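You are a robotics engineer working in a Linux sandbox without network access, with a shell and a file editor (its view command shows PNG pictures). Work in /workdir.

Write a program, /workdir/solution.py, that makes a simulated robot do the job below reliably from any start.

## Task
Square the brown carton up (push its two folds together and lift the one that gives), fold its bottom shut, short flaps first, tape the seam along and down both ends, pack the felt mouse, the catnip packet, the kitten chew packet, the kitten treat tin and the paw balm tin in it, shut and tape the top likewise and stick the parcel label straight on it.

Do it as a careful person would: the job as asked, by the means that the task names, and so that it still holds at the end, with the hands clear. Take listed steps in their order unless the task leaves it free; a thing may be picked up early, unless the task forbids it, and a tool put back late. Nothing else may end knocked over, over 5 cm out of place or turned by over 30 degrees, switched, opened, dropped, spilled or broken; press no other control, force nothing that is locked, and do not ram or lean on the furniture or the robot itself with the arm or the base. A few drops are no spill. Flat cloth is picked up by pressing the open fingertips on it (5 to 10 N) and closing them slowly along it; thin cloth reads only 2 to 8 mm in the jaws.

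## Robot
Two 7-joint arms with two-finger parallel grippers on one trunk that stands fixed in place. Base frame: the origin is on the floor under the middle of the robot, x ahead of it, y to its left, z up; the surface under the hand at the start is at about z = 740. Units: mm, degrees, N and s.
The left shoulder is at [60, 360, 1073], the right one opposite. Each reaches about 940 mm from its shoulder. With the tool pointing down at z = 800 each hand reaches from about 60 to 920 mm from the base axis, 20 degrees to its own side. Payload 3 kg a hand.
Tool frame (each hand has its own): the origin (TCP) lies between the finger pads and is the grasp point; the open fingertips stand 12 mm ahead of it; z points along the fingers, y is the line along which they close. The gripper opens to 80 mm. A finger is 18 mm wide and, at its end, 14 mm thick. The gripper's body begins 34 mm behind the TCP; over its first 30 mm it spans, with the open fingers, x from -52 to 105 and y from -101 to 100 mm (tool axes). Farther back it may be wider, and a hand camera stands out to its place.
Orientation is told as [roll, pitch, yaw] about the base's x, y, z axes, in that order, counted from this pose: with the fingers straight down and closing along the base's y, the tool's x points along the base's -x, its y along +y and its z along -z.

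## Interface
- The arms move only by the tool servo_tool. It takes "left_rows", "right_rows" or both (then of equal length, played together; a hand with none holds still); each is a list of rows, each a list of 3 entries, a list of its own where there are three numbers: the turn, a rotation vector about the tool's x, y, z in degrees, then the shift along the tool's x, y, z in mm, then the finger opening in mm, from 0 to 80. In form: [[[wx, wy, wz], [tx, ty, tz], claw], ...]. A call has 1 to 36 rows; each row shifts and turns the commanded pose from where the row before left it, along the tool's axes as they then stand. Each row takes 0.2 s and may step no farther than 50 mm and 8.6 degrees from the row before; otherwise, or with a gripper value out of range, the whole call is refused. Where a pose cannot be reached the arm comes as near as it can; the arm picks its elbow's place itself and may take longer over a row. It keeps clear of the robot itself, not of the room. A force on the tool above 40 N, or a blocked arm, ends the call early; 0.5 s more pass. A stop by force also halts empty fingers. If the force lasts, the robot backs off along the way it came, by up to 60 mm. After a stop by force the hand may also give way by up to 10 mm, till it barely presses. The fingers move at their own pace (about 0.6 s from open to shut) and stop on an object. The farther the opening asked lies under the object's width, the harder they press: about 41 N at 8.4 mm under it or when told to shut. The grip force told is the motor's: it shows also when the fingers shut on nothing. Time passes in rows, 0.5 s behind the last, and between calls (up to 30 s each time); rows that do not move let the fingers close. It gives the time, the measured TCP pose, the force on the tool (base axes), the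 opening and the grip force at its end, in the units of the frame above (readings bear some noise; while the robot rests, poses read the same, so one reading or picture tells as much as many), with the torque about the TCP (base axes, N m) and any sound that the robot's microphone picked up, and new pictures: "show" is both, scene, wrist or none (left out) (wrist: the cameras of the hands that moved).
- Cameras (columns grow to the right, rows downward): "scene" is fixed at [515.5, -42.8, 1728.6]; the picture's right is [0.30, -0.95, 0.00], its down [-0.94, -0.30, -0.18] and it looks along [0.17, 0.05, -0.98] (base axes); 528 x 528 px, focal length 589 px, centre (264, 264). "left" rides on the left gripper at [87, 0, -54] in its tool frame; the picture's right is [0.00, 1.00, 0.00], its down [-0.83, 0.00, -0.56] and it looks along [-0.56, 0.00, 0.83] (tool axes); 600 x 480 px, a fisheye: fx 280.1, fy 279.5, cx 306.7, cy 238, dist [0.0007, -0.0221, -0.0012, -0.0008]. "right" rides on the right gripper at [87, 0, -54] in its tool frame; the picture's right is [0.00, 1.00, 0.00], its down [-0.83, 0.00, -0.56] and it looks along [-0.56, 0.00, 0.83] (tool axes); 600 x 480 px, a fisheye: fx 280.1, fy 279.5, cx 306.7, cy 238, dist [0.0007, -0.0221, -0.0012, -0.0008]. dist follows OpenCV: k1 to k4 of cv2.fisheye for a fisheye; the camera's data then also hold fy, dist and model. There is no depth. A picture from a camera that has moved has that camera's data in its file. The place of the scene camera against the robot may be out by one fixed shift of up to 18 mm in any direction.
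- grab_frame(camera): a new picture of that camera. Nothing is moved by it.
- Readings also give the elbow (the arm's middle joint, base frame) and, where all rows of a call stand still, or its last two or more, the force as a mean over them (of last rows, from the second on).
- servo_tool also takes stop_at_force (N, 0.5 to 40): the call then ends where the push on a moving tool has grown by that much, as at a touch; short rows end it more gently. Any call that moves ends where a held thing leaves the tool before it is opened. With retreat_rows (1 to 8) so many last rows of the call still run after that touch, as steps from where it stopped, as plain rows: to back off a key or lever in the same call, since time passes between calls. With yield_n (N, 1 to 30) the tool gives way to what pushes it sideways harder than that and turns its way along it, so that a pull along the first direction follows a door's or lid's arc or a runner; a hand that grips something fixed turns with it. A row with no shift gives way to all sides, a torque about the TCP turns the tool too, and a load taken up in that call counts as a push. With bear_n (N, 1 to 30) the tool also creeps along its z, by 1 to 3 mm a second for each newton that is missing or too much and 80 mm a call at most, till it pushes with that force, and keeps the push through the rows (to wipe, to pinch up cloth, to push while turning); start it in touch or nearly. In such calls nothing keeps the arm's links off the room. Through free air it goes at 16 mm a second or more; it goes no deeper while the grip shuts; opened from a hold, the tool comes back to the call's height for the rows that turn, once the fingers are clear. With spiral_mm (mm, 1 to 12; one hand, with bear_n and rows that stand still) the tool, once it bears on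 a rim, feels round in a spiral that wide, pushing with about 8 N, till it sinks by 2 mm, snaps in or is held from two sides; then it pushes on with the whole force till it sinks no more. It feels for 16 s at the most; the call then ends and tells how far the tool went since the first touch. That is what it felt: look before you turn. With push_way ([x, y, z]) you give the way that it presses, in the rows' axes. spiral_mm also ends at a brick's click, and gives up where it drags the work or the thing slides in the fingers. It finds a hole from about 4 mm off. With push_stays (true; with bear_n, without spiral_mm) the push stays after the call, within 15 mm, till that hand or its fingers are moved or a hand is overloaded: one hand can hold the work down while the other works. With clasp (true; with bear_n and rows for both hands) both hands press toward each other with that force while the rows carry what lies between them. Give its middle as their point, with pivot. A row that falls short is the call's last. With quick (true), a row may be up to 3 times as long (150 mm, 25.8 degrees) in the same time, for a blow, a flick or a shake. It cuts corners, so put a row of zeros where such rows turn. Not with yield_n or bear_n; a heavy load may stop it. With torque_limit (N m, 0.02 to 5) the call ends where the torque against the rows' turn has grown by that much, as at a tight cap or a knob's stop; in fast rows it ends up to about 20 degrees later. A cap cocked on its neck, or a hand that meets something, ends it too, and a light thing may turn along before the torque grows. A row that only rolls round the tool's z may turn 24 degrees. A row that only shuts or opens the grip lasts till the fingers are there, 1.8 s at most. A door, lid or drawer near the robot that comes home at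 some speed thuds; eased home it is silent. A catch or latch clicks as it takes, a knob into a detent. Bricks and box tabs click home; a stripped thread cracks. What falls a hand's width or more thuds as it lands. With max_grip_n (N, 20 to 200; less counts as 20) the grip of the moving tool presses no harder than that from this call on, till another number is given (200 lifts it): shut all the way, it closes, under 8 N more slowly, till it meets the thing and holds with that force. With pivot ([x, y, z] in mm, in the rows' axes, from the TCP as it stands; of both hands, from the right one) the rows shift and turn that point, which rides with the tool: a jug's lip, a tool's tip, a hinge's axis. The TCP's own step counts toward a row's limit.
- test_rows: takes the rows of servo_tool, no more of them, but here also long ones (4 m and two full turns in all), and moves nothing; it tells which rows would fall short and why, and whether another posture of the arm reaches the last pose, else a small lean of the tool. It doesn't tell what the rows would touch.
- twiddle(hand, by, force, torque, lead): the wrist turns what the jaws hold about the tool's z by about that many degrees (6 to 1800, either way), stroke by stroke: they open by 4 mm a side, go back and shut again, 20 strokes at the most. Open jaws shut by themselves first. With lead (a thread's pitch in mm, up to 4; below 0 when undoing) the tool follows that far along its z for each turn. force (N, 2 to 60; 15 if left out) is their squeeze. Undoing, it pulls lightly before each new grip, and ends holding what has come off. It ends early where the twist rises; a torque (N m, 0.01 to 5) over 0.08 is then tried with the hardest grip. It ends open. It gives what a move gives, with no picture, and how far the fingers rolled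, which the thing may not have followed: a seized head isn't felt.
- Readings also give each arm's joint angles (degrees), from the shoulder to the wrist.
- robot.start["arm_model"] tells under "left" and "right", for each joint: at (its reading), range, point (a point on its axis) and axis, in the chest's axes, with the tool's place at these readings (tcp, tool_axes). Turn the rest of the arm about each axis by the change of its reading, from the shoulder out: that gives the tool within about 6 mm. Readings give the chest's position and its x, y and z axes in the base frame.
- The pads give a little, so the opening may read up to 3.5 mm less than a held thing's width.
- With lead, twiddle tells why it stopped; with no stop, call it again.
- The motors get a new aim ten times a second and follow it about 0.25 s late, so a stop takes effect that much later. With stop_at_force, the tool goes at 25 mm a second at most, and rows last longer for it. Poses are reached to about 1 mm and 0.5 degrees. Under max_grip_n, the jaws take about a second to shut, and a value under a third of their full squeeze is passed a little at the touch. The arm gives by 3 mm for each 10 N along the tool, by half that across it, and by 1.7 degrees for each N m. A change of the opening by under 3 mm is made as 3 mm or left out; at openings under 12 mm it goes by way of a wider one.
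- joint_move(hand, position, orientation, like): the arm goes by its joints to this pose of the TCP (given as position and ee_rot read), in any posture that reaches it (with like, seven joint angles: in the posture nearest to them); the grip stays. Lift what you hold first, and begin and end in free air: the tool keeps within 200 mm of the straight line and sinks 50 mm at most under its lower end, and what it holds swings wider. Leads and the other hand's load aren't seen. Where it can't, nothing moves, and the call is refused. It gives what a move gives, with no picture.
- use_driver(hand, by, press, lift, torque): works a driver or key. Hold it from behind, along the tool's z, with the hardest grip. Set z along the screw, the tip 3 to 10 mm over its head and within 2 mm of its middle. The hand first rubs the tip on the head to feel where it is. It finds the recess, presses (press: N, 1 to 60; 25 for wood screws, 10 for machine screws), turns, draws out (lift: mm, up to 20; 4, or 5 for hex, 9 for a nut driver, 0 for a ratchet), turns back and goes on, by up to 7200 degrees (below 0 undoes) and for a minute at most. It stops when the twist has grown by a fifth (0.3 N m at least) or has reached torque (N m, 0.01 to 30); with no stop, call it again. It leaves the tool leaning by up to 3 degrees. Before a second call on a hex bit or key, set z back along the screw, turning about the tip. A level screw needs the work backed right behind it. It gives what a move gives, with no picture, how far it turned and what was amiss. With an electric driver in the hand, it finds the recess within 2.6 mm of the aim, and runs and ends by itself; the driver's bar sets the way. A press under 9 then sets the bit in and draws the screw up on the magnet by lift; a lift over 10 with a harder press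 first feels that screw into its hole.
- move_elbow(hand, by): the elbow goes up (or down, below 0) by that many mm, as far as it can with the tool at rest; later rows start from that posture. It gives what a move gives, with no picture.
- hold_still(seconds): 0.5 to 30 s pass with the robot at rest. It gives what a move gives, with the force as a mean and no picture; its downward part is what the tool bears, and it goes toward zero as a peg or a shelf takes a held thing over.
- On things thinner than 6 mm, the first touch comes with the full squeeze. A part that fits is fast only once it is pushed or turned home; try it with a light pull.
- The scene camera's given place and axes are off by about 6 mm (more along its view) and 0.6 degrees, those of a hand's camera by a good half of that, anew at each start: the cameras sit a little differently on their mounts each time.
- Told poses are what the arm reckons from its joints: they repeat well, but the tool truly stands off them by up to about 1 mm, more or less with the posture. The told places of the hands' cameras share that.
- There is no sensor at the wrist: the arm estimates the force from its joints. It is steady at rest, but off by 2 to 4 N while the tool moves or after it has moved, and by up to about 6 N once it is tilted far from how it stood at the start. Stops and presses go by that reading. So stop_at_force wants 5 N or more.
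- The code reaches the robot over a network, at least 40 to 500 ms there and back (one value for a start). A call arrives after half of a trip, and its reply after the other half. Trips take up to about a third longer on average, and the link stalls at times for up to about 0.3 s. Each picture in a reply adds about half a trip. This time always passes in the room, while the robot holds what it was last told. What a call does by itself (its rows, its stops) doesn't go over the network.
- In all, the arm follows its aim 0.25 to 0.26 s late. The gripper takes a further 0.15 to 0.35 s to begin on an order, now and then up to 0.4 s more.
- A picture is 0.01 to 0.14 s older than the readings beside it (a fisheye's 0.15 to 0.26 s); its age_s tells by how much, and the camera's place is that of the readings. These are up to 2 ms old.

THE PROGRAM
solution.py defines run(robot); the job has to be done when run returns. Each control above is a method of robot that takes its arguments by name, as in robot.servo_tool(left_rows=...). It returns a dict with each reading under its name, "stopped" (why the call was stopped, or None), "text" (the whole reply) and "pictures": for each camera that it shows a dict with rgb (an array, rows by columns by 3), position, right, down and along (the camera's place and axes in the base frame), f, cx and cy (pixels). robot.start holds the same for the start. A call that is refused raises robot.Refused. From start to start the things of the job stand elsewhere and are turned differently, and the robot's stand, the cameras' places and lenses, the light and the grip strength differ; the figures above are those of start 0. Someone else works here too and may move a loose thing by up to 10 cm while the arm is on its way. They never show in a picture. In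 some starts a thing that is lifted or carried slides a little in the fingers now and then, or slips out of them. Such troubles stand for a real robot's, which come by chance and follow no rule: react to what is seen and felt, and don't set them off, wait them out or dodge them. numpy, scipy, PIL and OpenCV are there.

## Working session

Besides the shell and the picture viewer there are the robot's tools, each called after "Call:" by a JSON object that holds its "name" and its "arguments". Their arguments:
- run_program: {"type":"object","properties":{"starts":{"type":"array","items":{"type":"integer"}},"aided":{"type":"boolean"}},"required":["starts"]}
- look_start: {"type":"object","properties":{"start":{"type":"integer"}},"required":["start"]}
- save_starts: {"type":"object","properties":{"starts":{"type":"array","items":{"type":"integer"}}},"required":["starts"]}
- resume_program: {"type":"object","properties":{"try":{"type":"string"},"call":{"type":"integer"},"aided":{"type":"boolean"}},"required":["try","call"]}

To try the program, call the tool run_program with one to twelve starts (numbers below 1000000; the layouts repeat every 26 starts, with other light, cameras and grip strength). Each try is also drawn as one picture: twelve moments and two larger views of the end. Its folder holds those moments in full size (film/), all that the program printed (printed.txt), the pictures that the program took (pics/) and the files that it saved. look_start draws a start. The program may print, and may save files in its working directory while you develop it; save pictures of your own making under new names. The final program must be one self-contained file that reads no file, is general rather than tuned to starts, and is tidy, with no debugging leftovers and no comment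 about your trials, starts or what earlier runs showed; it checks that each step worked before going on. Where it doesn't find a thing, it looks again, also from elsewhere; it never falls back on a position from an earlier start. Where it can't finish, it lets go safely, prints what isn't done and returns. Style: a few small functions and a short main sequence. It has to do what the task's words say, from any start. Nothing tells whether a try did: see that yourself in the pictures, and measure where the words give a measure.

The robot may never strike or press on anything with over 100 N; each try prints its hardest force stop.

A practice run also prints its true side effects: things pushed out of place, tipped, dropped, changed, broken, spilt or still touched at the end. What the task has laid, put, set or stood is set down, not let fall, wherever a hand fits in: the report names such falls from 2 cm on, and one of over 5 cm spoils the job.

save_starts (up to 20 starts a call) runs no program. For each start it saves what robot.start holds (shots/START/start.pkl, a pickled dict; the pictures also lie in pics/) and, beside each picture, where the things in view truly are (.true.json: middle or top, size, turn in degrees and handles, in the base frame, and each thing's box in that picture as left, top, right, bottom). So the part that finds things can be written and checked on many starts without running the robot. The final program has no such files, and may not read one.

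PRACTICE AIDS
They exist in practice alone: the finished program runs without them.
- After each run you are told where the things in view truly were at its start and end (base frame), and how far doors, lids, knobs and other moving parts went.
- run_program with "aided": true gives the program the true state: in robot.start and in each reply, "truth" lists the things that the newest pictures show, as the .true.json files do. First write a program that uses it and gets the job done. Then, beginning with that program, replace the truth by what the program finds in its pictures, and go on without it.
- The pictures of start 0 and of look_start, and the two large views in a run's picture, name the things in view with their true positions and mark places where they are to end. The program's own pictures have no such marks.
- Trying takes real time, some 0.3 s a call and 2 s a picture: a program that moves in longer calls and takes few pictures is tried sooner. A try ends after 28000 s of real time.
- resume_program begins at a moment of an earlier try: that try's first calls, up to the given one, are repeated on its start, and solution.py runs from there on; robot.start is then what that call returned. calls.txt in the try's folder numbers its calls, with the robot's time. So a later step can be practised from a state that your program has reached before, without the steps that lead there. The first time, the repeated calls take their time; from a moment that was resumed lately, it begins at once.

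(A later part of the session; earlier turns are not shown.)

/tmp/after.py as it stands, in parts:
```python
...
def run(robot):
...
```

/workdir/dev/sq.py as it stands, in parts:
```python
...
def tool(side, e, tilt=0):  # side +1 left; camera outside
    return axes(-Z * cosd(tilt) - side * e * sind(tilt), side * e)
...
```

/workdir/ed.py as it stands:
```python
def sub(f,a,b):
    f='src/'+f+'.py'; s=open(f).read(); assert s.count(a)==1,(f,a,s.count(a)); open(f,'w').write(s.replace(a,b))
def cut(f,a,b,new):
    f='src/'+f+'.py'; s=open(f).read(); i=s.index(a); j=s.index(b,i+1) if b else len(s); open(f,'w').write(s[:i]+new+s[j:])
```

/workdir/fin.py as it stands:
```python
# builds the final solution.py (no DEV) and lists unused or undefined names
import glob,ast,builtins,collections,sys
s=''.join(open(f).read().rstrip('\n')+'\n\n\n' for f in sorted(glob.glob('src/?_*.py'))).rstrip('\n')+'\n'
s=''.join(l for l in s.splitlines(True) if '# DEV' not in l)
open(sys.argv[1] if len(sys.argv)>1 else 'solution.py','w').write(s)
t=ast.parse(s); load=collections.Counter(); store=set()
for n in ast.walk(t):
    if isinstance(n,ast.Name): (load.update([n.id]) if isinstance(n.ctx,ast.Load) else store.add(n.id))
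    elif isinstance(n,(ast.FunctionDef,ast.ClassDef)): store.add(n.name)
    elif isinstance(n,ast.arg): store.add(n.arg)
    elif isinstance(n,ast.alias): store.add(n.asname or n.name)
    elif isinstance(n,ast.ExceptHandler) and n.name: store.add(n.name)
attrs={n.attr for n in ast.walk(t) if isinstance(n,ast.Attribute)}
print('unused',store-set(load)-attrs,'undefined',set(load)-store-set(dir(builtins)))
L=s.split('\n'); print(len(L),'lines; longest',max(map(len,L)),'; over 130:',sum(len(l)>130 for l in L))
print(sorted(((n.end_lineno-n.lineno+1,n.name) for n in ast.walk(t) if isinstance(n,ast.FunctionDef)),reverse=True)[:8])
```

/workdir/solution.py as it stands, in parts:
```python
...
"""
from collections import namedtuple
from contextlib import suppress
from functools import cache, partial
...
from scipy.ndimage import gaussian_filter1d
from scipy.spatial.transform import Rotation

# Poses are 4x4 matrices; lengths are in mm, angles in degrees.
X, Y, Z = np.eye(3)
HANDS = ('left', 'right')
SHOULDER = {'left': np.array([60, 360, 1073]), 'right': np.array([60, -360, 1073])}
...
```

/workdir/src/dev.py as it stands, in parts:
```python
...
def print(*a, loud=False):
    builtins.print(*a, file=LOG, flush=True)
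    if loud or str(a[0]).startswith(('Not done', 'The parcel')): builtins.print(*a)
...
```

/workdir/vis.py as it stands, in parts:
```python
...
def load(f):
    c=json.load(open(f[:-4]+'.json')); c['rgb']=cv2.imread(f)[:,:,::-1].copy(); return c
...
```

Call:
{"name": "run_program", "arguments": {"starts": [105,106,107,108], "aided": true}}

```text
start 105: the program ran to its end; ended at 1037 s after 494 calls; force stops 0; side effects: none; picture: runs/116_start105/film.png
truly, at the start (base frame, mm): brown carton middle [667.0, 25.0, 742.0], turned -110.0 degrees; felt mouse middle [661.0, 223.0, 762.0], turned 0.0 degrees; brown carton inside top [630.0, 39.0, 828.0], turned -110.0 degrees; catnip packet middle [836.0, 363.0, 766.0], turned -88.0 degrees; kitten chew packet middle [752.0, 365.0, 767.0], turned -93.0 degrees; kitten treat tin middle [836.0, 243.0, 771.0], turned -90.0 degrees; paw balm tin middle [756.0, 265.0, 764.0], turned -90.0 degrees; parcel label middle [583.0, 347.0, 825.0], turned -90.0 degrees; label feeder middle [609.0, 347.0, 787.0], turned -90.0 degrees; brown carton back bottom flap middle [525.0, -103.0, 752.0], turned to 0.0 degrees (shut 90.0, open 0.0); brown carton right bottom flap middle [520.0, -128.0, 745.0], turned to -0.0 degrees (shut 90.0, open 0.0); goods board middle [700.0, 305.0, 745.0], turned -90.0 degrees; brown carton back wall middle [608.0, -134.0, 752.0], turned to 178.0 degrees (shut 90.0, open 0.0); brown carton front bottom flap middle [584.0, 56.0, 742.0], turned to 0.0 degrees (shut 90.0, open 0.0); brown carton left bottom flap middle [596.0, 78.0, 749.0], turned to 0.0 degrees (shut 90.0, open 0.0); tea towel middle [450.0, 752.0, 882.0], its own corners [[283.0, 865.0, 880.0],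 [285.0, 861.0, 882.0], [292.0, 862.0, 883.0], [296.0, 862.0, 886.0]], 27% lying open
truly, at the end (base frame, mm): brown carton middle [603.0, -216.0, 787.0], turned 160.0 degrees; parcel label middle [613.0, -172.0, 835.0], turned -110.0 degrees; label feeder middle [609.0, 347.0, 787.0], turned -90.0 degrees; brown carton front top flap middle [617.0, -175.0, 833.0], turned to 90.2 degrees (shut 90.0, open 0.0); blue tape gun middle [687.0, -359.0, 779.0], turned 5.0 degrees; brown carton left top flap middle [693.0, -158.0, 829.0], turned to 89.9 degrees (shut 90.0, open 0.0); tape gun board middle [692.0, -360.0, 745.0], turned -88.0 degrees; goods board middle [700.0, 305.0, 745.0], turned -90.0 degrees; brown carton right top flap middle [565.0, -108.0, 829.0], turned to 89.9 degrees (shut 90.0, open 0.0); brown carton back top flap middle [641.0, -91.0, 833.0], turned to 90.2 degrees (shut 90.0, open 0.0); brown carton left wall middle [734.0, -171.0, 787.0], turned to 87.7 degrees (shut 90.0, open 0.0); brown carton right wall middle [524.0, -95.0, 787.0], turned to 87.7 degrees (shut 90.0, open 0.0)
truly, parts that move: brown carton back bottom flap turns from 90 (shut) to 0 (open) degrees: 0 at the start, -35.2 to 90.3 on the way, 90 at the end; brown carton right bottom flap turns from 90 (shut) to 0 (open) degrees: -0 at the start, -0 to 92.2 on the way, 89.7 at the end; brown carton back wall turns from 90 (shut) to 0 (open) degrees: 178 at the start, 45 to 178 on the way, 92.3 at the end; brown carton front bottom flap turns from 90 (shut) to 0 (open) degrees: 0 at the start, -1.5 to 90.3 on the way, 90 at the end; brown carton left bottom flap turns from 90 (shut) to 0 (open) degrees: 0 at the start, 0 to 92.2 on the way, 89.7 at the end; brown carton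 left wall turns from 90 (shut) to 0 (open) degrees: 2 at the start, 2 to 135 on the way, 87.7 at the end; brown carton back top flap turns from 90 (shut) to 0 (open) degrees: 0 at the start, -34.7 to 90.3 on the way, 90.2 at the end; brown carton right top flap turns from 90 (shut) to 0 (open) degrees: -0 at the start, -0.7 to 91.9 on the way, 89.9 at the end
peek labelled [ 628.9 -133.2  -20.    -2.7] (array([ -1.7, -41.9,   0.7]), np.float64(0.0), 0) l F[ 3.5  0.2 -2. ] w14.4 r F[-1.6  0.1 -0.8] w43.9
The parcel is done.

start 106: the program ran to its end; ended at 971 s after 486 calls; force stops 0; side effects: none; picture: runs/116_start106/film.png
truly, at the start (base frame, mm): brown carton middle [713.0, -43.0, 742.0], turned -108.0 degrees; felt mouse middle [664.0, 127.0, 762.0], turned -1.0 degrees; brown carton inside top [676.0, -31.0, 828.0], turned -108.0 degrees; catnip packet middle [841.0, 265.0, 766.0], turned -89.0 degrees; kitten chew packet middle [757.0, 268.0, 767.0], turned -94.0 degrees; kitten treat tin middle [839.0, 145.0, 771.0], turned -91.0 degrees; paw balm tin middle [760.0, 168.0, 764.0], turned -91.0 degrees; parcel label middle [587.0, 252.0, 825.0], turned -91.0 degrees; label feeder middle [613.0, 251.0, 787.0], turned -91.0 degrees; goods board middle [704.0, 208.0, 745.0], turned -91.0 degrees; brown carton back bottom flap middle [577.0, -178.0, 752.0], turned to 0.0 degrees (shut 90.0, open 0.0); brown carton right bottom flap middle [573.0, -203.0, 745.0], turned to -0.0 degrees (shut 90.0, open 0.0); brown carton back wall middle [661.0, -205.0, 752.0], turned to 178.0 degrees (shut 90.0, open 0.0); brown carton right wall middle [654.0, -229.0, 745.0], turned to 2.0 degrees (shut 90.0, open 0.0); tea towel middle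 [450.0, 652.0, 882.0], its own corners [[283.0, 765.0, 880.0], [285.0, 761.0, 882.0], [292.0, 762.0, 883.0], [296.0, 762.0, 886.0]], 27% lying open; brown carton front bottom flap middle [629.0, -16.0, 742.0], turned to 0.0 degrees (shut 90.0, open 0.0)
truly, at the end (base frame, mm): brown carton middle [600.0, -215.0, 787.0], turned 160.0 degrees; parcel label middle [612.0, -171.0, 835.0], turned -110.0 degrees; label feeder middle [613.0, 251.0, 787.0], turned -91.0 degrees; brown carton front top flap middle [615.0, -174.0, 833.0], turned to 90.2 degrees (shut 90.0, open 0.0); blue tape gun middle [686.0, -432.0, 779.0], turned 2.0 degrees; brown carton left top flap middle [691.0, -157.0, 829.0], turned to 89.9 degrees (shut 90.0, open 0.0); tape gun board middle [692.0, -431.0, 745.0], turned -91.0 degrees; tea towel middle [450.0, 652.0, 882.0], its own corners [[283.0, 765.0, 880.0], [285.0, 761.0, 882.0], [292.0, 762.0, 883.0], [296.0, 762.0, 886.0]], 27% lying open; brown carton right top flap middle [563.0, -107.0, 829.0], turned to 89.9 degrees (shut 90.0, open 0.0); brown carton back top flap middle [639.0, -90.0, 833.0], turned to 90.2 degrees (shut 90.0, open 0.0); brown carton left wall middle [732.0, -170.0, 787.0], turned to 87.7 degrees (shut 90.0, open 0.0); goods board middle [704.0, 208.0, 745.0], turned -91.0 degrees; brown carton right wall middle [522.0, -93.0, 787.0], turned to 87.7 degrees (shut 90.0, open 0.0)
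truly, parts that move: brown carton back bottom flap turns from 90 (shut) to 0 (open) degrees: 0 at the start, -34.9 to 90.3 on the way, 90 at the end; brown carton right bottom flap turns from 90 (shut) to 0 (open) degrees: -0 at the start, -0 to 91.3 on the way, 89.7 at the end; brown carton back wall turns from 90 (shut) to 0 (open) degrees: 178 at the start, 45 to 178 on the way, 92.3 at the end; brown carton right wall turns from 90 (shut) to 0 (open) degrees: 2 at the start, 2 to 135 on the way, 87.7 at the end; brown carton front bottom flap turns from 90 (shut) to 0 (open) degrees: 0 at the start, -1.5 to 90.3 on the way, 90 at the end; brown carton left bottom flap turns from 90 (shut) to 0 (open) degrees: 0 at the start, 0 to 91.5 on the way, 89.7 at the end; brown carton right top flap turns from 90 (shut) to 0 (open) degrees: -0 at the start, -0.1 to 91.8 on the way, 89.9 at the end; brown carton back top flap turns from 90 (shut) to 0 (open) degrees: 0 at the start, -35 to 90.3 on the way, 90.2 at the end
peek labelled [ 626.8 -132.5  -20.    -2. ] (array([ -0.8, -41.3,   0.7]), np.float64(0.0), 0) l F[-2.9  1.2  0.4] w14.2 r F[ 1.1 -0.2  0.2] w43.9
The parcel is done.

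start 107: the program ran to its end; ended at 1109 s after 509 calls; force stops 0; side effects: none; picture: runs/116_start107/film.png
truly, at the start (base frame, mm): brown carton middle [673.0, -16.0, 742.0], turned -83.0 degrees; felt mouse middle [661.0, 173.0, 762.0], turned 0.0 degrees; brown carton inside top [634.0, -21.0, 828.0], turned -83.0 degrees; catnip packet middle [836.0, 313.0, 766.0], turned -88.0 degrees; kitten chew packet middle [752.0, 315.0, 767.0], turned -93.0 degrees; kitten treat tin middle [836.0, 193.0, 771.0], turned -90.0 degrees; paw balm tin middle [756.0, 215.0, 764.0], turned -90.0 degrees; parcel label middle [583.0, 297.0, 825.0], turned -90.0 degrees; brown carton back wall middle [694.0, -185.0, 752.0], turned to 178.0 degrees (shut 90.0, open 0.0); brown carton back bottom flap middle [606.0, -196.0, 752.0], turned to 0.0 degrees (shut 90.0, open 0.0); brown carton front bottom flap middle [585.0, -27.0, 742.0], turned to 0.0 degrees (shut 90.0, open 0.0); brown carton left wall middle [670.0, 9.0, 749.0], turned to 2.0 degrees (shut 90.0, open 0.0); brown carton left bottom flap middle [585.0, -2.0, 749.0], turned to 0.0 degrees (shut 90.0, open 0.0); brown carton back top flap middle [782.0, -174.0, 752.0], turned to 0.0 degrees (shut 90.0, open 0.0); label feeder middle [609.0, 297.0, 787.0], turned -90.0 degrees; brown carton front top flap middle [761.0, -5.0, 742.0], turned to 0.0 degrees (shut 90.0, open 0.0)
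truly, at the end (base frame, mm): brown carton middle [598.0, -215.0, 787.0], turned 160.0 degrees; parcel label middle [611.0, -172.0, 835.0], turned -110.0 degrees; label feeder middle [609.0, 297.0, 787.0], turned -90.0 degrees; blue tape gun middle [668.0, -385.0, 779.0], turned 10.0 degrees; brown carton front top flap middle [613.0, -174.0, 833.0], turned to 90.1 degrees (shut 90.0, open 0.0); brown carton left top flap middle [689.0, -157.0, 829.0], turned to 89.8 degrees (shut 90.0, open 0.0); tape gun board middle [673.0, -385.0, 745.0], turned -83.0 degrees; brown carton right top flap middle [560.0, -108.0, 829.0], turned to 89.8 degrees (shut 90.0, open 0.0); goods board middle [700.0, 255.0, 745.0], turned -90.0 degrees; brown carton back top flap middle [636.0, -90.0, 833.0], turned to 90.1 degrees (shut 90.0, open 0.0); brown carton left wall middle [730.0, -170.0, 787.0], turned to 87.7 degrees (shut 90.0, open 0.0); tea towel middle [450.0, 702.0, 882.0], its own corners [[283.0, 815.0, 880.0], [285.0, 811.0, 882.0], [292.0, 812.0, 883.0], [296.0, 812.0, 886.0]], 27% lying open; brown carton right wall middle [519.0, -94.0, 787.0], turned to 87.7 degrees (shut 90.0, open 0.0)
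truly, parts that move: brown carton back wall turns from 90 (shut) to 0 (open) degrees: 178 at the start, 45 to 178 on the way, 92.3 at the end; brown carton back bottom flap turns from 90 (shut) to 0 (open) degrees: 0 at the start, -35.2 to 90.3 on the way, 90 at the end; brown carton front bottom flap turns from 90 (shut) to 0 (open) degrees: 0 at the start, -1.5 to 90.3 on the way, 90 at the end; brown carton left wall turns from 90 (shut) to 0 (open) degrees: 2 at the start, 2 to 135 on the way, 87.7 at the end; brown carton left bottom flap turns from 90 (shut) to 0 (open) degrees: 0 at the start, 0 to 91.5 on the way, 89.7 at the end; brown carton back top flap turns from 90 (shut) to 0 (open) degrees: 0 at the start, -35.3 to 90.3 on the way, 90.1 at the end; brown carton front top flap turns from 90 (shut) to 0 (open) degrees: 0 at the start, -1.5 to 90.3 on the way, 90.1 at the end; brown carton right wall turns from 90 (shut) to 0 (open) degrees: 2 at the start, 2 to 135 on the way, 87.7 at the end
peek labelled [ 624.4 -132.3  -20.    -2.4] (array([  1. , -41.9,   0.7]), np.float64(0.0), 0) l F[ 0.7 -0.1 -1.3] w14.2 r F[-0.5 -2.3 -0.2] w44.1
The parcel is done.

start 108: the program ran to its end; ended at 947 s after 488 calls; force stops 0; side effects: none; picture: runs/116_start108/film.png
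truly, at the start (base frame, mm): brown carton middle [627.0, -23.0, 742.0], turned -56.0 degrees; felt mouse middle [661.0, 173.0, 762.0], turned 0.0 degrees; brown carton inside top [594.0, -46.0, 828.0], turned -56.0 degrees; catnip packet middle [836.0, 313.0, 766.0], turned -88.0 degrees; kitten chew packet middle [752.0, 315.0, 767.0], turned -93.0 degrees; kitten treat tin middle [836.0, 193.0, 771.0], turned -90.0 degrees; paw balm tin middle [756.0, 215.0, 764.0], turned -90.0 degrees; parcel label middle [583.0, 297.0, 825.0], turned -90.0 degrees; brown carton back bottom flap middle [647.0, -214.0, 752.0], turned to 0.0 degrees (shut 90.0, open 0.0); brown carton right bottom flap middle [665.0, -233.0, 745.0], turned to -0.0 degrees (shut 90.0, open 0.0); brown carton back wall middle [721.0, -165.0, 752.0], turned to 178.0 degrees (shut 90.0, open 0.0); label feeder middle [609.0, 297.0, 787.0], turned -90.0 degrees; brown carton front bottom flap middle [553.0, -73.0, 742.0], turned to 0.0 degrees (shut 90.0, open 0.0); brown carton left bottom flap middle [542.0, -50.0, 749.0], turned to 0.0 degrees (shut 90.0, open 0.0); brown carton left wall middle [613.0, -3.0, 749.0], turned to 2.0 degrees (shut 90.0, open 0.0); brown carton back top flap middle [795.0, -115.0, 752.0], turned to 0.0 degrees (shut 90.0, open 0.0)
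truly, at the end (base frame, mm): brown carton middle [600.0, -214.0, 787.0], turned 161.0 degrees; parcel label middle [612.0, -171.0, 835.0], turned -110.0 degrees; label feeder middle [609.0, 297.0, 787.0], turned -90.0 degrees; blue tape gun middle [663.0, -446.0, 779.0], turned 9.0 degrees; brown carton front top flap middle [614.0, -173.0, 833.0], turned to 90.2 degrees (shut 90.0, open 0.0); brown carton left top flap middle [690.0, -155.0, 829.0], turned to 89.9 degrees (shut 90.0, open 0.0); tape gun board middle [670.0, -444.0, 745.0], turned -84.0 degrees; brown carton right top flap middle [562.0, -106.0, 829.0], turned to 89.9 degrees (shut 90.0, open 0.0); goods board middle [700.0, 255.0, 745.0], turned -90.0 degrees; brown carton back top flap middle [637.0, -89.0, 833.0], turned to 90.2 degrees (shut 90.0, open 0.0); brown carton left wall middle [731.0, -168.0, 787.0], turned to 87.7 degrees (shut 90.0, open 0.0); tea towel middle [450.0, 702.0, 882.0], its own corners [[283.0, 815.0, 880.0], [285.0, 811.0, 882.0], [292.0, 812.0, 883.0], [296.0, 812.0, 886.0]], 27% lying open; brown carton right wall middle [520.0, -94.0, 787.0], turned to 87.7 degrees (shut 90.0, open 0.0)
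truly, parts that move: brown carton back bottom flap turns from 90 (shut) to 0 (open) degrees: 0 at the start, -35.6 to 90.3 on the way, 90 at the end; brown carton right bottom flap turns from 90 (shut) to 0 (open) degrees: -0 at the start, -0 to 91.4 on the way, 89.7 at the end; brown carton back wall turns from 90 (shut) to 0 (open) degrees: 178 at the start, 45.3 to 178 on the way, 92.3 at the end; brown carton front bottom flap turns from 90 (shut) to 0 (open) degrees: 0 at the start, -1.5 to 90.3 on the way, 90 at the end; brown carton left bottom flap turns from 90 (shut) to 0 (open) degrees: 0 at the start, 0 to 91.8 on the way, 89.7 at the end; brown carton left wall turns from 90 (shut) to 0 (open) degrees: 2 at the start, 2 to 134.7 on the way, 87.7 at the end; brown carton back top flap turns from 90 (shut) to 0 (open) degrees: 0 at the start, -35.3 to 90.3 on the way, 90.2 at the end; brown carton left top flap turns from 90 (shut) to 0 (open) degrees: 0 at the start, -1.2 to 91.7 on the way, 89.9 at the end
peek labelled [ 625.9 -131.2  -19.    -1.6] (array([ -0.2, -42.2,   0.7]), np.float64(-1.0), 0) l F[-0.6  0.1 -2. ] w14.2 r F[-0.9  0.5 -0.6] w44.0
The parcel is done.
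```

```bash
cd /workdir && cat > replay.py <<'EOF'
# replay.py prog.py rec.pkl : feeds recorded replies to a program and checks it makes the same calls (DEV-only grabs are skipped)
import sys,pickle,numpy as np,importlib.util,time
def flat(x):
    if isinstance(x,dict): return [v for k in sorted(x) for v in [k]+flat(x[k])]
    if isinstance(x,(list,tuple,np.ndarray)): return [v for e in x for v in flat(e)]
    return [x]
f=open(sys.argv[2],'rb'); start=pickle.load(f); rec=[]
while True:
    try: rec.append(pickle.load(f))
    except EOFError: break
class R:
    class Refused(Exception): pass
    i=0; worst=0; skipped=0
    def __getattr__(s,name):
        def call(**a):
            while True:
                n,b,r=rec[R.i]; R.i+=1
                nxt=rec[R.i] if R.i<len(rec) else None
                if n=='grab_frame' and (name!=n or a!=b): R.skipped+=1; continue
                break
            A,B=flat(a),flat(b)
            assert n==name and len(A)==len(B),(R.i,name,n,len(A),len(B))
            d=max([0]+[abs(p-q) if not isinstance(p,str) else 99*(p!=q) for p,q in zip(A,B)]); R.worst=max(R.worst,d)
            assert d<0.01,(R.i,name,d)
            if isinstance(r,str): raise R.Refused(r)
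            return r
        return call
R.start=start
sp=importlib.util.spec_from_file_location('p',sys.argv[1]); m=importlib.util.module_from_spec(sp); sp.loader.exec_module(m)
t=time.process_time(); m.run(R()); print(sys.argv[1:],R.i,'of',len(rec),'worst',R.worst,'skipped',R.skipped,'cpu',round(time.process_time()-t))
EOF
(cd old && rm -rf t && mkdir t && cp -r src_115 t/src && cd t && python3 ../../fin.py /tmp/old115.py >/dev/null); nproc; for s in 105 106 107 108; do (OMP_NUM_THREADS=1 python3 replay.py /tmp/old115.py runs/116_start$s/rec.pkl 2>&1 | tail -3) & done; wait; python3 replay.py /tmp/after.py runs/116_start107/rec.pkl 2>&1 | tail; grep -h "lying carton" runs/116*/log.txt | awk '$0 !~ / 8[0-9]\.[0-9 ]\]/'
```

```text
2
  pinch_flap(arms, grip, 'left upright', (-90, 40, 170), 200)
The parcel is done.
['/tmp/old115.py', 'runs/116_start108/rec.pkl'] 488 of 488 worst 0 skipped 3 cpu 53
  pinch_flap(arms, grip, 'left upright', (-90, 40, 170), 200)
The parcel is done.
['/tmp/old115.py', 'runs/116_start105/rec.pkl'] 494 of 494 worst 0 skipped 3 cpu 53
  pinch_flap(arms, grip, 'left upright', (-90, 40, 170), 200)
The parcel is done.
['/tmp/old115.py', 'runs/116_start107/rec.pkl'] 509 of 509 worst 0 skipped 3 cpu 57
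  pinch_flap(arms, grip, 'left upright', (-90, 40, 170), 200)
The parcel is done.
['/tmp/old115.py', 'runs/116_start106/rec.pkl'] 486 of 486 worst 0 skipped 3 cpu 81
/tmp/after.py:1072: UserWarning: Gimbal lock detected. Setting third angle to zero since it is not possible to uniquely determine all angles.
  work.carton = work.carton._replace(frame=shut_flaps(arms, carton), skew=None)
/tmp/after.py:1569: UserWarning: Gimbal lock detected. Setting third angle to zero since it is not possible to uniquely determine all angles.
  step(arms, work)
/tmp/after.py:728: UserWarning: Gimbal lock detected. Setting third angle to zero since it is not possible to uniquely determine all angles.
  pinch_flap(arms, grip, 'left upright', (-90, 40, 170), 200)
The parcel is done.
['/tmp/after.py', 'runs/116_start107/rec.pkl'] 509 of 509 worst 0 skipped 3 cpu 82
SEE 5 #32 t=81 lying carton [ 658.2 -102.9   -0.1   10.4] q0.15 err [ 0.2 -0.9 -0.1] 
SEE 6 #35 t=84 lying carton [ 658.3 -102.9    0.1   10.3] q0.16 err [ 0.3 -0.9  0.1] 
SEE 5 #32 t=92 lying carton [ 659.6 -143.1    0.7   12.3] q0.16 err [ 1.6 -2.1  0.7] 
SEE 6 #35 t=94 lying carton [ 659.4 -143.2    0.5   12.2] q0.16 err [ 1.4 -2.2  0.5] 
SEE 6 #48 t=124 lying carton [ 660.2 -100.9   -0.2    9.8] q0.15 err [-0.8  1.1 -0.2] 
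SEE 7 #51 t=126 lying carton [ 660.8 -102.1   -0.3    9.5] q0.15 err [-0.2 -0.1 -0.3] 
SEE 5 #32 t=74 lying carton [ 656.3 -101.2   -0.    12.7] q0.17 err [ 0.3 -0.2 -0. ] 
SEE 6 #35 t=76 lying carton [ 655.8 -101.4   -0.2   12.7] q0.18 err [-0.2 -0.4 -0.2] 
```

```bash
cd /workdir && cat > e1.py <<'EOF'
from ed import *
sub('a_base','from collections import namedtuple\n','import warnings\nfrom collections import namedtuple\n')
sub('a_base',"import Rotation\n\n","import Rotation\n\nwarnings.filterwarnings('ignore', 'Gimbal lock')  # Any set of angles will do for a level tool.\n\n")
EOF
python3 e1.py && python3 fin.py && python3 replay.py solution.py runs/116_start105/rec.pkl && rm -f runs/116_start10[678]/rec.pkl && cp -r src old/src_117 && cp solution.py old/final_117.py && head -30 solution.py && grep -n "#" solution.py | cut -c1-170 && grep -n "print\|open(" solution.py
```

```text
unused {'__init__', '_'} undefined set()
1600 lines; longest 120 ; over 130: 0
[(26, 'pick'), (26, 'move'), (26, 'edge_profiles'), (23, 'shut_long_flaps'), (23, 'lay_on_end_wall'), (22, 'stick_label'), (22, 'spot_good'), (22, 'put_in')]
The parcel is done.
['solution.py', 'runs/116_start105/rec.pkl'] 494 of 494 worst 0 skipped 3 cpu 77
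"""Square up a flat carton, shut and tape its bottom, pack five goods, shut and tape its top and label it.

The hands' cameras find every thing. Each step checks its own result and raises Trouble if it did not work;
the hands then draw back, and the step starts anew from what they see. The main sequence is run(), at the end.
"""
import warnings
from collections import namedtuple
from contextlib import suppress
from functools import cache, partial
from types import SimpleNamespace

import cv2
import numpy as np
from scipy.ndimage import gaussian_filter1d
from scipy.spatial.transform import Rotation

warnings.filterwarnings('ignore', 'Gimbal lock')  # Any set of angles will do for a level tool.

# Poses are 4x4 matrices; lengths are in mm, angles in degrees.
X, Y, Z = np.eye(3)
HANDS = ('left', 'right')
SHOULDER = {'left': np.array([60, 360, 1073]), 'right': np.array([60, -360, 1073])}
TABLE = 740.0
FREE = 32  # The length of a row in free air.


class Trouble(Exception):
    """A step did not work."""


17:warnings.filterwarnings('ignore', 'Gimbal lock')  # Any set of angles will do for a level tool.
19:# Poses are 4x4 matrices; lengths are in mm, angles in degrees.
24:FREE = 32  # The length of a row in free air.
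223:# Seeing. A model is a function of a few numbers that gives a thing's edges and the blocks that may hide them.
224:# A block is a frame with half sizes.
427:# The carton. A standing carton's frame lies in the middle of its upper opening, level with the long flaps' creases.
428:# Its flaps come in the order near, far, right, left, and their angles count inward.
854:# The tape gun. Its frame lies in its roller: x toward the nose, y toward the roll.
918:    arms.move(2, left=hold)  # The stop at the touch also eases the hand that holds the flaps down.
1041:    way = (628 - box[0, 3]) / box[0, 0] * box[:3, 0]  # The gun can only get at the near end farther off.
1087:# The goods. A thing's frame lies in the middle of its top, x along its length. It goes into one of two rows
1088:# in the carton, where the hand holds it at a pitch and a lean, and may then be pushed along that row.
1431:# The label. Its frame lies in its middle, x toward the end that is not overhanging.
1456:    if arms.last['left_elbow'][2] < 1310:  # A low elbow would stand out beside the table.
1465:        with suppress(Trouble):  # The jaws shut only as the label bends into them, which the robot may take for a loss.
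1554:    if has_gun(arms):  # The tape tears off while the other hand still holds the carton.
1575:            print('While trying to %s: %s.' % (name, why))
1596:        print('Not done: %s.' % ', '.join(name for name, _ in steps))
1599:        print('The parcel is done.')
```

Call:
{"name": "run_program", "arguments": {"starts": [1001,1002,1003,1004,1005,1006,1007,1008,1009,1010,1011,1012]}}

```text
start 1001: the program ran to its end; ended at 684 s after 334 calls; force stops 0; side effects: none; picture: runs/117_start1001/film.png
truly, at the start (base frame, mm): brown carton middle [694.0, -104.0, 742.0], turned -99.0 degrees; felt mouse middle [667.0, 128.0, 762.0], turned 0.0 degrees; brown carton inside top [655.0, -97.0, 828.0], turned -99.0 degrees; catnip packet middle [842.0, 268.0, 766.0], turned -88.0 degrees; kitten chew packet middle [758.0, 270.0, 767.0], turned -93.0 degrees; kitten treat tin middle [842.0, 148.0, 771.0], turned -90.0 degrees; paw balm tin middle [762.0, 170.0, 764.0], turned -90.0 degrees; parcel label middle [589.0, 252.0, 825.0], turned -90.0 degrees; label feeder middle [615.0, 252.0, 787.0], turned -90.0 degrees; goods board middle [706.0, 210.0, 745.0], turned -90.0 degrees; brown carton back bottom flap middle [578.0, -257.0, 752.0], turned to 0.0 degrees (shut 90.0, open 0.0); brown carton front bottom flap middle [606.0, -89.0, 742.0], turned to 0.0 degrees (shut 90.0, open 0.0); brown carton back wall middle [666.0, -271.0, 752.0], turned to 178.0 degrees (shut 90.0, open 0.0); brown carton left bottom flap middle [614.0, -65.0, 749.0], turned to 0.0 degrees (shut 90.0, open 0.0); brown carton right bottom flap middle [578.0, -282.0, 745.0], turned to -0.0 degrees (shut 90.0, open 0.0); brown carton left wall middle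 [698.0, -79.0, 749.0], turned to 2.0 degrees (shut 90.0, open 0.0)
truly, at the end (base frame, mm): brown carton middle [555.0, -198.0, 787.0], turned 160.0 degrees; felt mouse middle [628.0, 159.0, 762.0], turned 3.0 degrees; brown carton inside top [584.0, -116.0, 748.0], turned 160.0 degrees; catnip packet middle [842.0, 268.0, 766.0], turned -88.0 degrees; kitten chew packet middle [758.0, 270.0, 767.0], turned -93.0 degrees; kitten treat tin middle [842.0, 148.0, 771.0], turned -90.0 degrees; paw balm tin middle [762.0, 170.0, 764.0], turned -90.0 degrees; parcel label middle [589.0, 252.0, 825.0], turned -90.0 degrees; brown carton front top flap middle [555.0, -197.0, 876.0], turned to 0.5 degrees (shut 90.0, open 0.0); brown carton left top flap middle [686.0, -153.0, 872.0], turned to 0.0 degrees (shut 90.0, open 0.0); label feeder middle [615.0, 252.0, 787.0], turned -90.0 degrees; blue tape gun middle [759.0, -502.0, 779.0], turned 19.0 degrees; brown carton left wall middle [686.0, -153.0, 787.0], turned to 87.7 degrees (shut 90.0, open 0.0); brown carton right top flap middle [476.0, -77.0, 872.0], turned to 0.1 degrees (shut 90.0, open 0.0); tape gun board middle [760.0, -500.0, 745.0], turned -74.0 degrees; goods board middle [706.0, 210.0, 745.0], turned -90.0 degrees
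truly, parts that move: brown carton back bottom flap turns from 90 (shut) to 0 (open) degrees: 0 at the start, -36.3 to 90.3 on the way, 90.1 at the end; brown carton front bottom flap turns from 90 (shut) to 0 (open) degrees: 0 at the start, -1.5 to 90.3 on the way, 90.1 at the end; brown carton back wall turns from 90 (shut) to 0 (open) degrees: 178 at the start, 45 to 178 on the way, 92.3 at the end; brown carton left bottom flap turns from 90 (shut) to 0 (open) degrees: 0 at the start, 0 to 91.5 on the way, 89.9 at the end; brown carton right bottom flap turns from 90 (shut) to 0 (open) degrees: -0 at the start, -0 to 91.3 on the way, 89.9 at the end; brown carton left wall turns from 90 (shut) to 0 (open) degrees: 2 at the start, 2 to 135 on the way, 87.7 at the end; brown carton right top flap turns from 90 (shut) to 0 (open) degrees: -0 at the start, -0 to 0.1 on the way, 0.1 at the end; brown carton right wall turns from 90 (shut) to 0 (open) degrees: 2 at the start, 2 to 135 on the way, 87.7 at the end
While trying to pack the felt mouse: the felt mouse is not well in the fingers.
While trying to pack the felt mouse: a pose was out of reach.
While trying to pack the felt mouse: a pose was out of reach.
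While trying to pack the felt mouse: a pose was out of reach.
While trying to pack the felt mouse: a pose was out of reach.
While trying to pack the felt mouse: a pose was out of reach.
While trying to pack the felt mouse: a pose was out of reach.
Not done: pack the felt mouse, pack the catnip packet, pack the kitten chew packet, pack the kitten treat tin, pack the paw balm tin, shut and tape its top, stick the label on.

start 1002: the program ran to its end; ended at 939 s after 477 calls; force stops 0; side effects: none; picture: runs/117_start1002/film.png
truly, at the start (base frame, mm): brown carton middle [632.0, -19.0, 742.0], turned -75.0 degrees; felt mouse middle [661.0, 173.0, 762.0], turned 0.0 degrees; brown carton inside top [594.0, -30.0, 828.0], turned -75.0 degrees; catnip packet middle [836.0, 313.0, 766.0], turned -88.0 degrees; kitten chew packet middle [752.0, 315.0, 767.0], turned -93.0 degrees; kitten treat tin middle [836.0, 193.0, 771.0], turned -90.0 degrees; paw balm tin middle [756.0, 215.0, 764.0], turned -90.0 degrees; parcel label middle [583.0, 297.0, 825.0], turned -90.0 degrees; brown carton back bottom flap middle [591.0, -206.0, 752.0], turned to 0.0 degrees (shut 90.0, open 0.0); brown carton right bottom flap middle [601.0, -230.0, 745.0], turned to -0.0 degrees (shut 90.0, open 0.0); label feeder middle [609.0, 297.0, 787.0], turned -90.0 degrees; brown carton back wall middle [676.0, -183.0, 752.0], turned to 178.0 degrees (shut 90.0, open 0.0); brown carton right wall middle [683.0, -208.0, 745.0], turned to 2.0 degrees (shut 90.0, open 0.0); brown carton front bottom flap middle [546.0, -42.0, 742.0], turned to 0.0 degrees (shut 90.0, open 0.0); brown carton left bottom flap middle [544.0, -17.0, 749.0], turned to 0.0 degrees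 (shut 90.0, open 0.0); brown carton left wall middle [626.0, 5.0, 749.0], turned to 2.0 degrees (shut 90.0, open 0.0)
truly, at the end (base frame, mm): brown carton middle [599.0, -219.0, 787.0], turned 159.0 degrees; parcel label middle [613.0, -176.0, 835.0], turned -111.0 degrees; label feeder middle [609.0, 297.0, 787.0], turned -90.0 degrees; brown carton front top flap middle [615.0, -178.0, 833.0], turned to 90.2 degrees (shut 90.0, open 0.0); blue tape gun middle [697.0, -448.0, 779.0], turned -11.0 degrees; brown carton left top flap middle [691.0, -162.0, 829.0], turned to 89.9 degrees (shut 90.0, open 0.0); tape gun board middle [703.0, -447.0, 745.0], turned -103.0 degrees; brown carton right top flap middle [563.0, -110.0, 829.0], turned to 89.9 degrees (shut 90.0, open 0.0); goods board middle [700.0, 255.0, 745.0], turned -90.0 degrees; brown carton back top flap middle [640.0, -94.0, 833.0], turned to 90.2 degrees (shut 90.0, open 0.0); brown carton left wall middle [732.0, -176.0, 787.0], turned to 87.7 degrees (shut 90.0, open 0.0); tea towel middle [450.0, 702.0, 882.0], its own corners [[283.0, 815.0, 880.0], [285.0, 811.0, 882.0], [292.0, 812.0, 883.0], [296.0, 812.0, 886.0]], 27% lying open; brown carton right wall middle [523.0, -96.0, 787.0], turned to 87.7 degrees (shut 90.0, open 0.0)
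truly, parts that move: brown carton back bottom flap turns from 90 (shut) to 0 (open) degrees: 0 at the start, -34.9 to 90.3 on the way, 90 at the end; brown carton right bottom flap turns from 90 (shut) to 0 (open) degrees: -0 at the start, -0 to 91.1 on the way, 89.7 at the end; brown carton back wall turns from 90 (shut) to 0 (open) degrees: 178 at the start, 45 to 178 on the way, 92.3 at the end; brown carton right wall turns from 90 (shut) to 0 (open) degrees: 2 at the start, 2 to 135 on the way, 87.7 at the end; brown carton front bottom flap turns from 90 (shut) to 0 (open) degrees: 0 at the start, -1.5 to 90.3 on the way, 90 at the end; brown carton left bottom flap turns from 90 (shut) to 0 (open) degrees: 0 at the start, 0 to 91.2 on the way, 89.7 at the end; brown carton left wall turns from 90 (shut) to 0 (open) degrees: 2 at the start, 2 to 135 on the way, 87.7 at the end; brown carton back top flap turns from 90 (shut) to 0 (open) degrees: 0 at the start, -34.6 to 90.3 on the way, 90.2 at the end
The parcel is done.

start 1003: the program ran to its end; ended at 1014 s after 517 calls; force stops 0; side effects: none; picture: runs/117_start1003/film.png
truly, at the start (base frame, mm): brown carton middle [639.0, -89.0, 742.0], turned -78.0 degrees; felt mouse middle [661.0, 123.0, 762.0], turned 0.0 degrees; brown carton inside top [600.0, -97.0, 828.0], turned -78.0 degrees; catnip packet middle [836.0, 263.0, 766.0], turned -88.0 degrees; kitten chew packet middle [752.0, 265.0, 767.0], turned -93.0 degrees; kitten treat tin middle [836.0, 143.0, 771.0], turned -90.0 degrees; paw balm tin middle [756.0, 165.0, 764.0], turned -90.0 degrees; parcel label middle [583.0, 247.0, 825.0], turned -90.0 degrees; tea towel middle [450.0, 652.0, 882.0],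 its own corners [[283.0, 765.0, 880.0], [285.0, 761.0, 882.0], [292.0, 762.0, 883.0], [296.0, 762.0, 886.0]], 27% lying open; ironing board middle [350.0, 650.0, 439.0], turned 0.0 degrees; brown carton left bottom flap middle [550.0, -81.0, 749.0], turned to 0.0 degrees (shut 90.0, open 0.0); brown carton front bottom flap middle [552.0, -106.0, 742.0], turned to 0.0 degrees (shut 90.0, open 0.0); brown carton left wall middle [634.0, -64.0, 749.0], turned to 2.0 degrees (shut 90.0, open 0.0); brown carton back bottom flap middle [586.0, -273.0, 752.0], turned to 0.0 degrees (shut 90.0, open 0.0); brown carton back wall middle [673.0, -255.0, 752.0], turned to 178.0 degrees (shut 90.0, open 0.0); brown carton left top flap middle [717.0, -47.0, 749.0], turned to 0.0 degrees (shut 90.0, open 0.0)
truly, at the end (base frame, mm): brown carton middle [601.0, -214.0, 787.0], turned 161.0 degrees; parcel label middle [611.0, -170.0, 835.0], turned -109.0 degrees; brown carton front top flap middle [615.0, -173.0, 833.0], turned to 90.2 degrees (shut 90.0, open 0.0); label feeder middle [609.0, 247.0, 787.0], turned -90.0 degrees; brown carton left top flap middle [691.0, -155.0, 829.0], turned to 89.9 degrees (shut 90.0, open 0.0); blue tape gun middle [752.0, -492.0, 779.0], turned -6.0 degrees; brown carton right top flap middle [562.0, -107.0, 829.0], turned to 89.9 degrees (shut 90.0, open 0.0); brown carton back top flap middle [637.0, -89.0, 833.0], turned to 90.2 degrees (shut 90.0, open 0.0); brown carton left wall middle [732.0, -167.0, 787.0], turned to 87.7 degrees (shut 90.0, open 0.0); tape gun board middle [762.0, -492.0, 745.0], turned -98.0 degrees; goods board middle [700.0, 205.0, 745.0], turned -90.0 degrees; brown carton right wall middle [520.0, -94.0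, 787.0], turned to 87.7 degrees (shut 90.0, open 0.0)
truly, parts that move: brown carton left bottom flap turns from 90 (shut) to 0 (open) degrees: 0 at the start, 0 to 91 on the way, 89.7 at the end; brown carton front bottom flap turns from 90 (shut) to 0 (open) degrees: 0 at the start, -1.5 to 90.3 on the way, 90 at the end; brown carton left wall turns from 90 (shut) to 0 (open) degrees: 2 at the start, 2 to 135 on the way, 87.7 at the end; brown carton back bottom flap turns from 90 (shut) to 0 (open) degrees: 0 at the start, -35 to 90.3 on the way, 90 at the end; brown carton back wall turns from 90 (shut) to 0 (open) degrees: 178 at the start, 45 to 178 on the way, 92.3 at the end; brown carton left top flap turns from 90 (shut) to 0 (open) degrees: 0 at the start, -0.1 to 91 on the way, 89.9 at the end; brown carton back top flap turns from 90 (shut) to 0 (open) degrees: 0 at the start, -34.9 to 90.3 on the way, 90.2 at the end; brown carton right wall turns from 90 (shut) to 0 (open) degrees: 2 at the start, 2 to 135 on the way, 87.7 at the end
While trying to pack the kitten treat tin: the kitten treat tin is not well in the fingers.
The parcel is done.

start 1004: the program ran to its end; ended at 1137 s after 543 calls; force stops 0; side effects: none; picture: runs/117_start1004/film.png
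truly, at the start (base frame, mm): brown carton middle [721.0, -45.0, 742.0], turned -85.0 degrees; felt mouse middle [711.0, 123.0, 762.0], turned 0.0 degrees; brown carton inside top [681.0, -49.0, 828.0], turned -85.0 degrees; catnip packet middle [886.0, 263.0, 766.0], turned -88.0 degrees; kitten chew packet middle [802.0, 265.0, 767.0], turned -93.0 degrees; kitten treat tin middle [886.0, 143.0, 771.0], turned -90.0 degrees; paw balm tin middle [806.0, 165.0, 764.0], turned -90.0 degrees; parcel label middle [633.0, 247.0, 825.0], turned -90.0 degrees; label feeder middle [659.0, 247.0, 787.0], turned -90.0 degrees; brown carton back bottom flap middle [648.0, -222.0, 752.0], turned to 0.0 degrees (shut 90.0, open 0.0); goods board middle [750.0, 205.0, 745.0], turned -90.0 degrees; brown carton front bottom flap middle [632.0, -53.0, 742.0], turned to 0.0 degrees (shut 90.0, open 0.0); brown carton right bottom flap middle [654.0, -247.0, 745.0], turned to -0.0 degrees (shut 90.0, open 0.0); brown carton left bottom flap middle [634.0, -28.0, 749.0], turned to 0.0 degrees (shut 90.0, open 0.0); tea towel middle [500.0, 652.0, 882.0], its own corners [[333.0, 765.0, 880.0], [335.0, 761.0, 882.0], [342.0, 762.0, 883.0], [346.0, 762.0, 886.0]], 27% lying open; brown carton back wall middle [736.0, -214.0, 752.0], turned to 178.0 degrees (shut 90.0, open 0.0)
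truly, at the end (base frame, mm): brown carton middle [603.0, -214.0, 787.0], turned 161.0 degrees; parcel label middle [612.0, -170.0, 835.0], turned -110.0 degrees; brown carton front top flap middle [617.0, -173.0, 833.0], turned to 90.2 degrees (shut 90.0, open 0.0); label feeder middle [659.0, 247.0, 787.0], turned -90.0 degrees; blue tape gun middle [724.0, -435.0, 779.0], turned -5.0 degrees; brown carton left top flap middle [693.0, -155.0, 829.0], turned to 89.9 degrees (shut 90.0, open 0.0); tape gun board middle [728.0, -435.0, 745.0], turned -98.0 degrees; brown carton right top flap middle [564.0, -106.0, 829.0], turned to 89.9 degrees (shut 90.0, open 0.0); brown carton back top flap middle [640.0, -89.0, 833.0], turned to 90.2 degrees (shut 90.0, open 0.0); brown carton left wall middle [734.0, -168.0, 787.0], turned to 87.7 degrees (shut 90.0, open 0.0); goods board middle [750.0, 205.0, 745.0], turned -90.0 degrees; brown carton right wall middle [523.0, -94.0, 787.0], turned to 87.7 degrees (shut 90.0, open 0.0); ironing board middle [400.0, 650.0, 439.0], turned 0.0 degrees
truly, parts that move: brown carton back bottom flap turns from 90 (shut) to 0 (open) degrees: 0 at the start, -34.9 to 90.3 on the way, 90 at the end; brown carton front bottom flap turns from 90 (shut) to 0 (open) degrees: 0 at the start, -1.5 to 90.3 on the way, 90 at the end; brown carton right bottom flap turns from 90 (shut) to 0 (open) degrees: -0 at the start, -0 to 91.5 on the way, 89.7 at the end; brown carton left bottom flap turns from 90 (shut) to 0 (open) degrees: 0 at the start, 0 to 91.6 on the way, 89.7 at the end; brown carton back wall turns from 90 (shut) to 0 (open) degrees: 178 at the start, 45 to 178 on the way, 92.3 at the end; brown carton right wall turns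 from 90 (shut) to 0 (open) degrees: 2 at the start, 2 to 135 on the way, 87.7 at the end; brown carton back top flap turns from 90 (shut) to 0 (open) degrees: 0 at the start, -35.3 to 90.3 on the way, 90.2 at the end; brown carton right top flap turns from 90 (shut) to 0 (open) degrees: -0 at the start, -0.4 to 91.7 on the way, 89.9 at the end
While trying to pack the kitten chew packet: the kitten chew packet is not well in the fingers.
The parcel is done.

start 1005: the program ran to its end; ended at 1054 s after 499 calls; force stops 0; side effects: none; picture: runs/117_start1005/film.png
truly, at the start (base frame, mm): brown carton middle [705.0, -65.0, 742.0], turned -100.0 degrees; felt mouse middle [711.0, 123.0, 762.0], turned 0.0 degrees; brown carton inside top [666.0, -58.0, 828.0], turned -100.0 degrees; catnip packet middle [886.0, 263.0, 766.0], turned -88.0 degrees; kitten chew packet middle [802.0, 265.0, 767.0], turned -93.0 degrees; kitten treat tin middle [886.0, 143.0, 771.0], turned -90.0 degrees; paw balm tin middle [806.0, 165.0, 764.0], turned -90.0 degrees; parcel label middle [633.0, 247.0, 825.0], turned -90.0 degrees; label feeder middle [659.0, 247.0, 787.0], turned -90.0 degrees; goods board middle [750.0, 205.0, 745.0], turned -90.0 degrees; brown carton back bottom flap middle [587.0, -216.0, 752.0], turned to 0.0 degrees (shut 90.0, open 0.0); brown carton back wall middle [674.0, -232.0, 752.0], turned to 178.0 degrees (shut 90.0, open 0.0); brown carton front bottom flap middle [617.0, -49.0, 742.0], turned to 0.0 degrees (shut 90.0, open 0.0); brown carton left bottom flap middle [626.0, -25.0, 749.0], turned to 0.0 degrees (shut 90.0, open 0.0); brown carton right bottom flap middle [586.0, -242.0, 745.0], turned to -0.0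 degrees (shut 90.0, open 0.0); brown carton left wall middle [709.0, -40.0, 749.0], turned to 2.0 degrees (shut 90.0, open 0.0)
truly, at the end (base frame, mm): brown carton middle [599.0, -215.0, 787.0], turned 159.0 degrees; parcel label middle [610.0, -169.0, 835.0], turned -111.0 degrees; brown carton front top flap middle [614.0, -174.0, 833.0], turned to 90.1 degrees (shut 90.0, open 0.0); label feeder middle [659.0, 247.0, 787.0], turned -90.0 degrees; blue tape gun middle [707.0, -479.0, 779.0], turned 8.0 degrees; brown carton left top flap middle [690.0, -158.0, 829.0], turned to 89.9 degrees (shut 90.0, open 0.0); tea towel middle [500.0, 652.0, 882.0], its own corners [[333.0, 765.0, 880.0], [335.0, 761.0, 882.0], [342.0, 762.0, 883.0], [346.0, 762.0, 886.0]], 27% lying open; tape gun board middle [714.0, -479.0, 745.0], turned -84.0 degrees; brown carton right top flap middle [563.0, -106.0, 829.0], turned to 89.9 degrees (shut 90.0, open 0.0); brown carton back top flap middle [639.0, -90.0, 833.0], turned to 90.1 degrees (shut 90.0, open 0.0); brown carton left wall middle [731.0, -172.0, 787.0], turned to 87.7 degrees (shut 90.0, open 0.0); goods board middle [750.0, 205.0, 745.0], turned -90.0 degrees; brown carton right wall middle [522.0, -93.0, 787.0], turned to 87.7 degrees (shut 90.0, open 0.0); ironing board middle [400.0, 650.0, 439.0], turned 0.0 degrees
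truly, parts that move: brown carton back bottom flap turns from 90 (shut) to 0 (open) degrees: 0 at the start, -34.8 to 90.3 on the way, 90 at the end; brown carton back wall turns from 90 (shut) to 0 (open) degrees: 178 at the start, 45 to 178 on the way, 92.3 at the end; brown carton front bottom flap turns from 90 (shut) to 0 (open) degrees: 0 at the start, -1.5 to 90.3 on the way, 90 at the end; brown carton left bottom flap turns from 90 (shut) to 0 (open) degrees: 0 at the start, 0 to 91 on the way, 89.7 at the end; brown carton right bottom flap turns from 90 (shut) to 0 (open) degrees: -0 at the start, -0 to 90.7 on the way, 89.7 at the end; brown carton left wall turns from 90 (shut) to 0 (open) degrees: 2 at the start, 2 to 135 on the way, 87.7 at the end; brown carton right wall turns from 90 (shut) to 0 (open) degrees: 2 at the start, 2 to 135 on the way, 87.7 at the end; brown carton right top flap turns from 90 (shut) to 0 (open) degrees: -0 at the start, -1.4 to 91.3 on the way, 89.9 at the end
The parcel is done.

start 1006: the program ran to its end; ended at 828 s after 394 calls; force stops 0; side effects: none; picture: runs/117_start1006/film.png
truly, at the start (base frame, mm): brown carton middle [647.0, -37.0, 742.0], turned -98.0 degrees; felt mouse middle [661.0, 173.0, 762.0], turned 0.0 degrees; brown carton inside top [608.0, -32.0, 828.0], turned -98.0 degrees; catnip packet middle [836.0, 313.0, 766.0], turned -88.0 degrees; kitten chew packet middle [752.0, 315.0, 767.0], turned -93.0 degrees; kitten treat tin middle [836.0, 193.0, 771.0], turned -90.0 degrees; paw balm tin middle [756.0, 215.0, 764.0], turned -90.0 degrees; parcel label middle [583.0, 297.0, 825.0], turned -90.0 degrees; tea towel middle [450.0, 702.0, 882.0], its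 own corners [[283.0, 815.0, 880.0], [285.0, 811.0, 882.0], [292.0, 812.0, 883.0], [296.0, 812.0, 886.0]], 27% lying open; ironing board middle [350.0, 700.0, 439.0], turned 0.0 degrees; brown carton back wall middle [623.0, -205.0, 752.0], turned to 178.0 degrees (shut 90.0, open 0.0); brown carton back bottom flap middle [535.0, -193.0, 752.0], turned to 0.0 degrees (shut 90.0, open 0.0); brown carton right bottom flap middle [535.0, -218.0, 745.0], turned to -0.0 degrees (shut 90.0, open 0.0); brown carton back top flap middle [711.0, -218.0, 752.0], turned to 0.0 degrees (shut 90.0, open 0.0); brown carton left wall middle [650.0, -12.0, 749.0], turned to 2.0 degrees (shut 90.0, open 0.0); brown carton front bottom flap middle [559.0, -25.0, 742.0], turned to 0.0 degrees (shut 90.0, open 0.0)
truly, at the end (base frame, mm): brown carton middle [563.0, -197.0, 787.0], turned 161.0 degrees; catnip packet middle [818.0, 330.0, 766.0], turned -93.0 degrees; kitten chew packet middle [751.0, 315.0, 767.0], turned -93.0 degrees; kitten treat tin middle [836.0, 193.0, 771.0], turned -90.0 degrees; paw balm tin middle [756.0, 215.0, 764.0], turned -90.0 degrees; parcel label middle [583.0, 297.0, 825.0], turned -90.0 degrees; brown carton front top flap middle [563.0, -197.0, 876.0], turned to -0.6 degrees (shut 90.0, open 0.0); label feeder middle [609.0, 297.0, 787.0], turned -90.0 degrees; brown carton left top flap middle [694.0, -149.0, 872.0], turned to -0.0 degrees (shut 90.0, open 0.0); blue tape gun middle [765.0, -448.0, 779.0], turned 1.0 degrees; goods board middle [700.0, 255.0, 745.0], turned -90.0 degrees; brown carton right top flap middle [481.0, -77.0, 872.0], turned to -1.3 degrees (shut 90.0, open 0.0); brown carton left wall middle [694.0, -149.0, 787.0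], turned to 87.7 degrees (shut 90.0, open 0.0); tape gun board middle [771.0, -449.0, 745.0], turned -92.0 degrees; tea towel middle [450.0, 702.0, 882.0], its own corners [[283.0, 815.0, 880.0], [285.0, 811.0, 882.0], [292.0, 812.0, 883.0], [296.0, 812.0, 886.0]], 27% lying open; brown carton left bottom flap middle [653.0, -137.0, 746.0], turned to 89.8 degrees (shut 90.0, open 0.0)
truly, parts that move: brown carton back wall turns from 90 (shut) to 0 (open) degrees: 178 at the start, 45 to 178 on the way, 92.3 at the end; brown carton back bottom flap turns from 90 (shut) to 0 (open) degrees: 0 at the start, -34.7 to 90.3 on the way, 90.1 at the end; brown carton right bottom flap turns from 90 (shut) to 0 (open) degrees: -0 at the start, -0 to 91.9 on the way, 89.9 at the end; brown carton back top flap turns from 90 (shut) to 0 (open) degrees: 0 at the start, -35 to 6.9 on the way, -29.3 at the end; brown carton left wall turns from 90 (shut) to 0 (open) degrees: 2 at the start, 2 to 135 on the way, 87.7 at the end; brown carton front bottom flap turns from 90 (shut) to 0 (open) degrees: 0 at the start, -1.5 to 90.3 on the way, 90.1 at the end; brown carton left bottom flap turns from 90 (shut) to 0 (open) degrees: 0 at the start, 0 to 91.8 on the way, 89.8 at the end; brown carton right top flap turns from 90 (shut) to 0 (open) degrees: -0 at the start, -1.3 to 0.5 on the way, -1.3 at the end
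While trying to pack the catnip packet: the hand met something on its way to the catnip packet.
While trying to pack the catnip packet: the hand met something on its way to the catnip packet.
While trying to pack the catnip packet: the hand met something on its way to the catnip packet.
While trying to pack the catnip packet: the hand met something on its way to the catnip packet.
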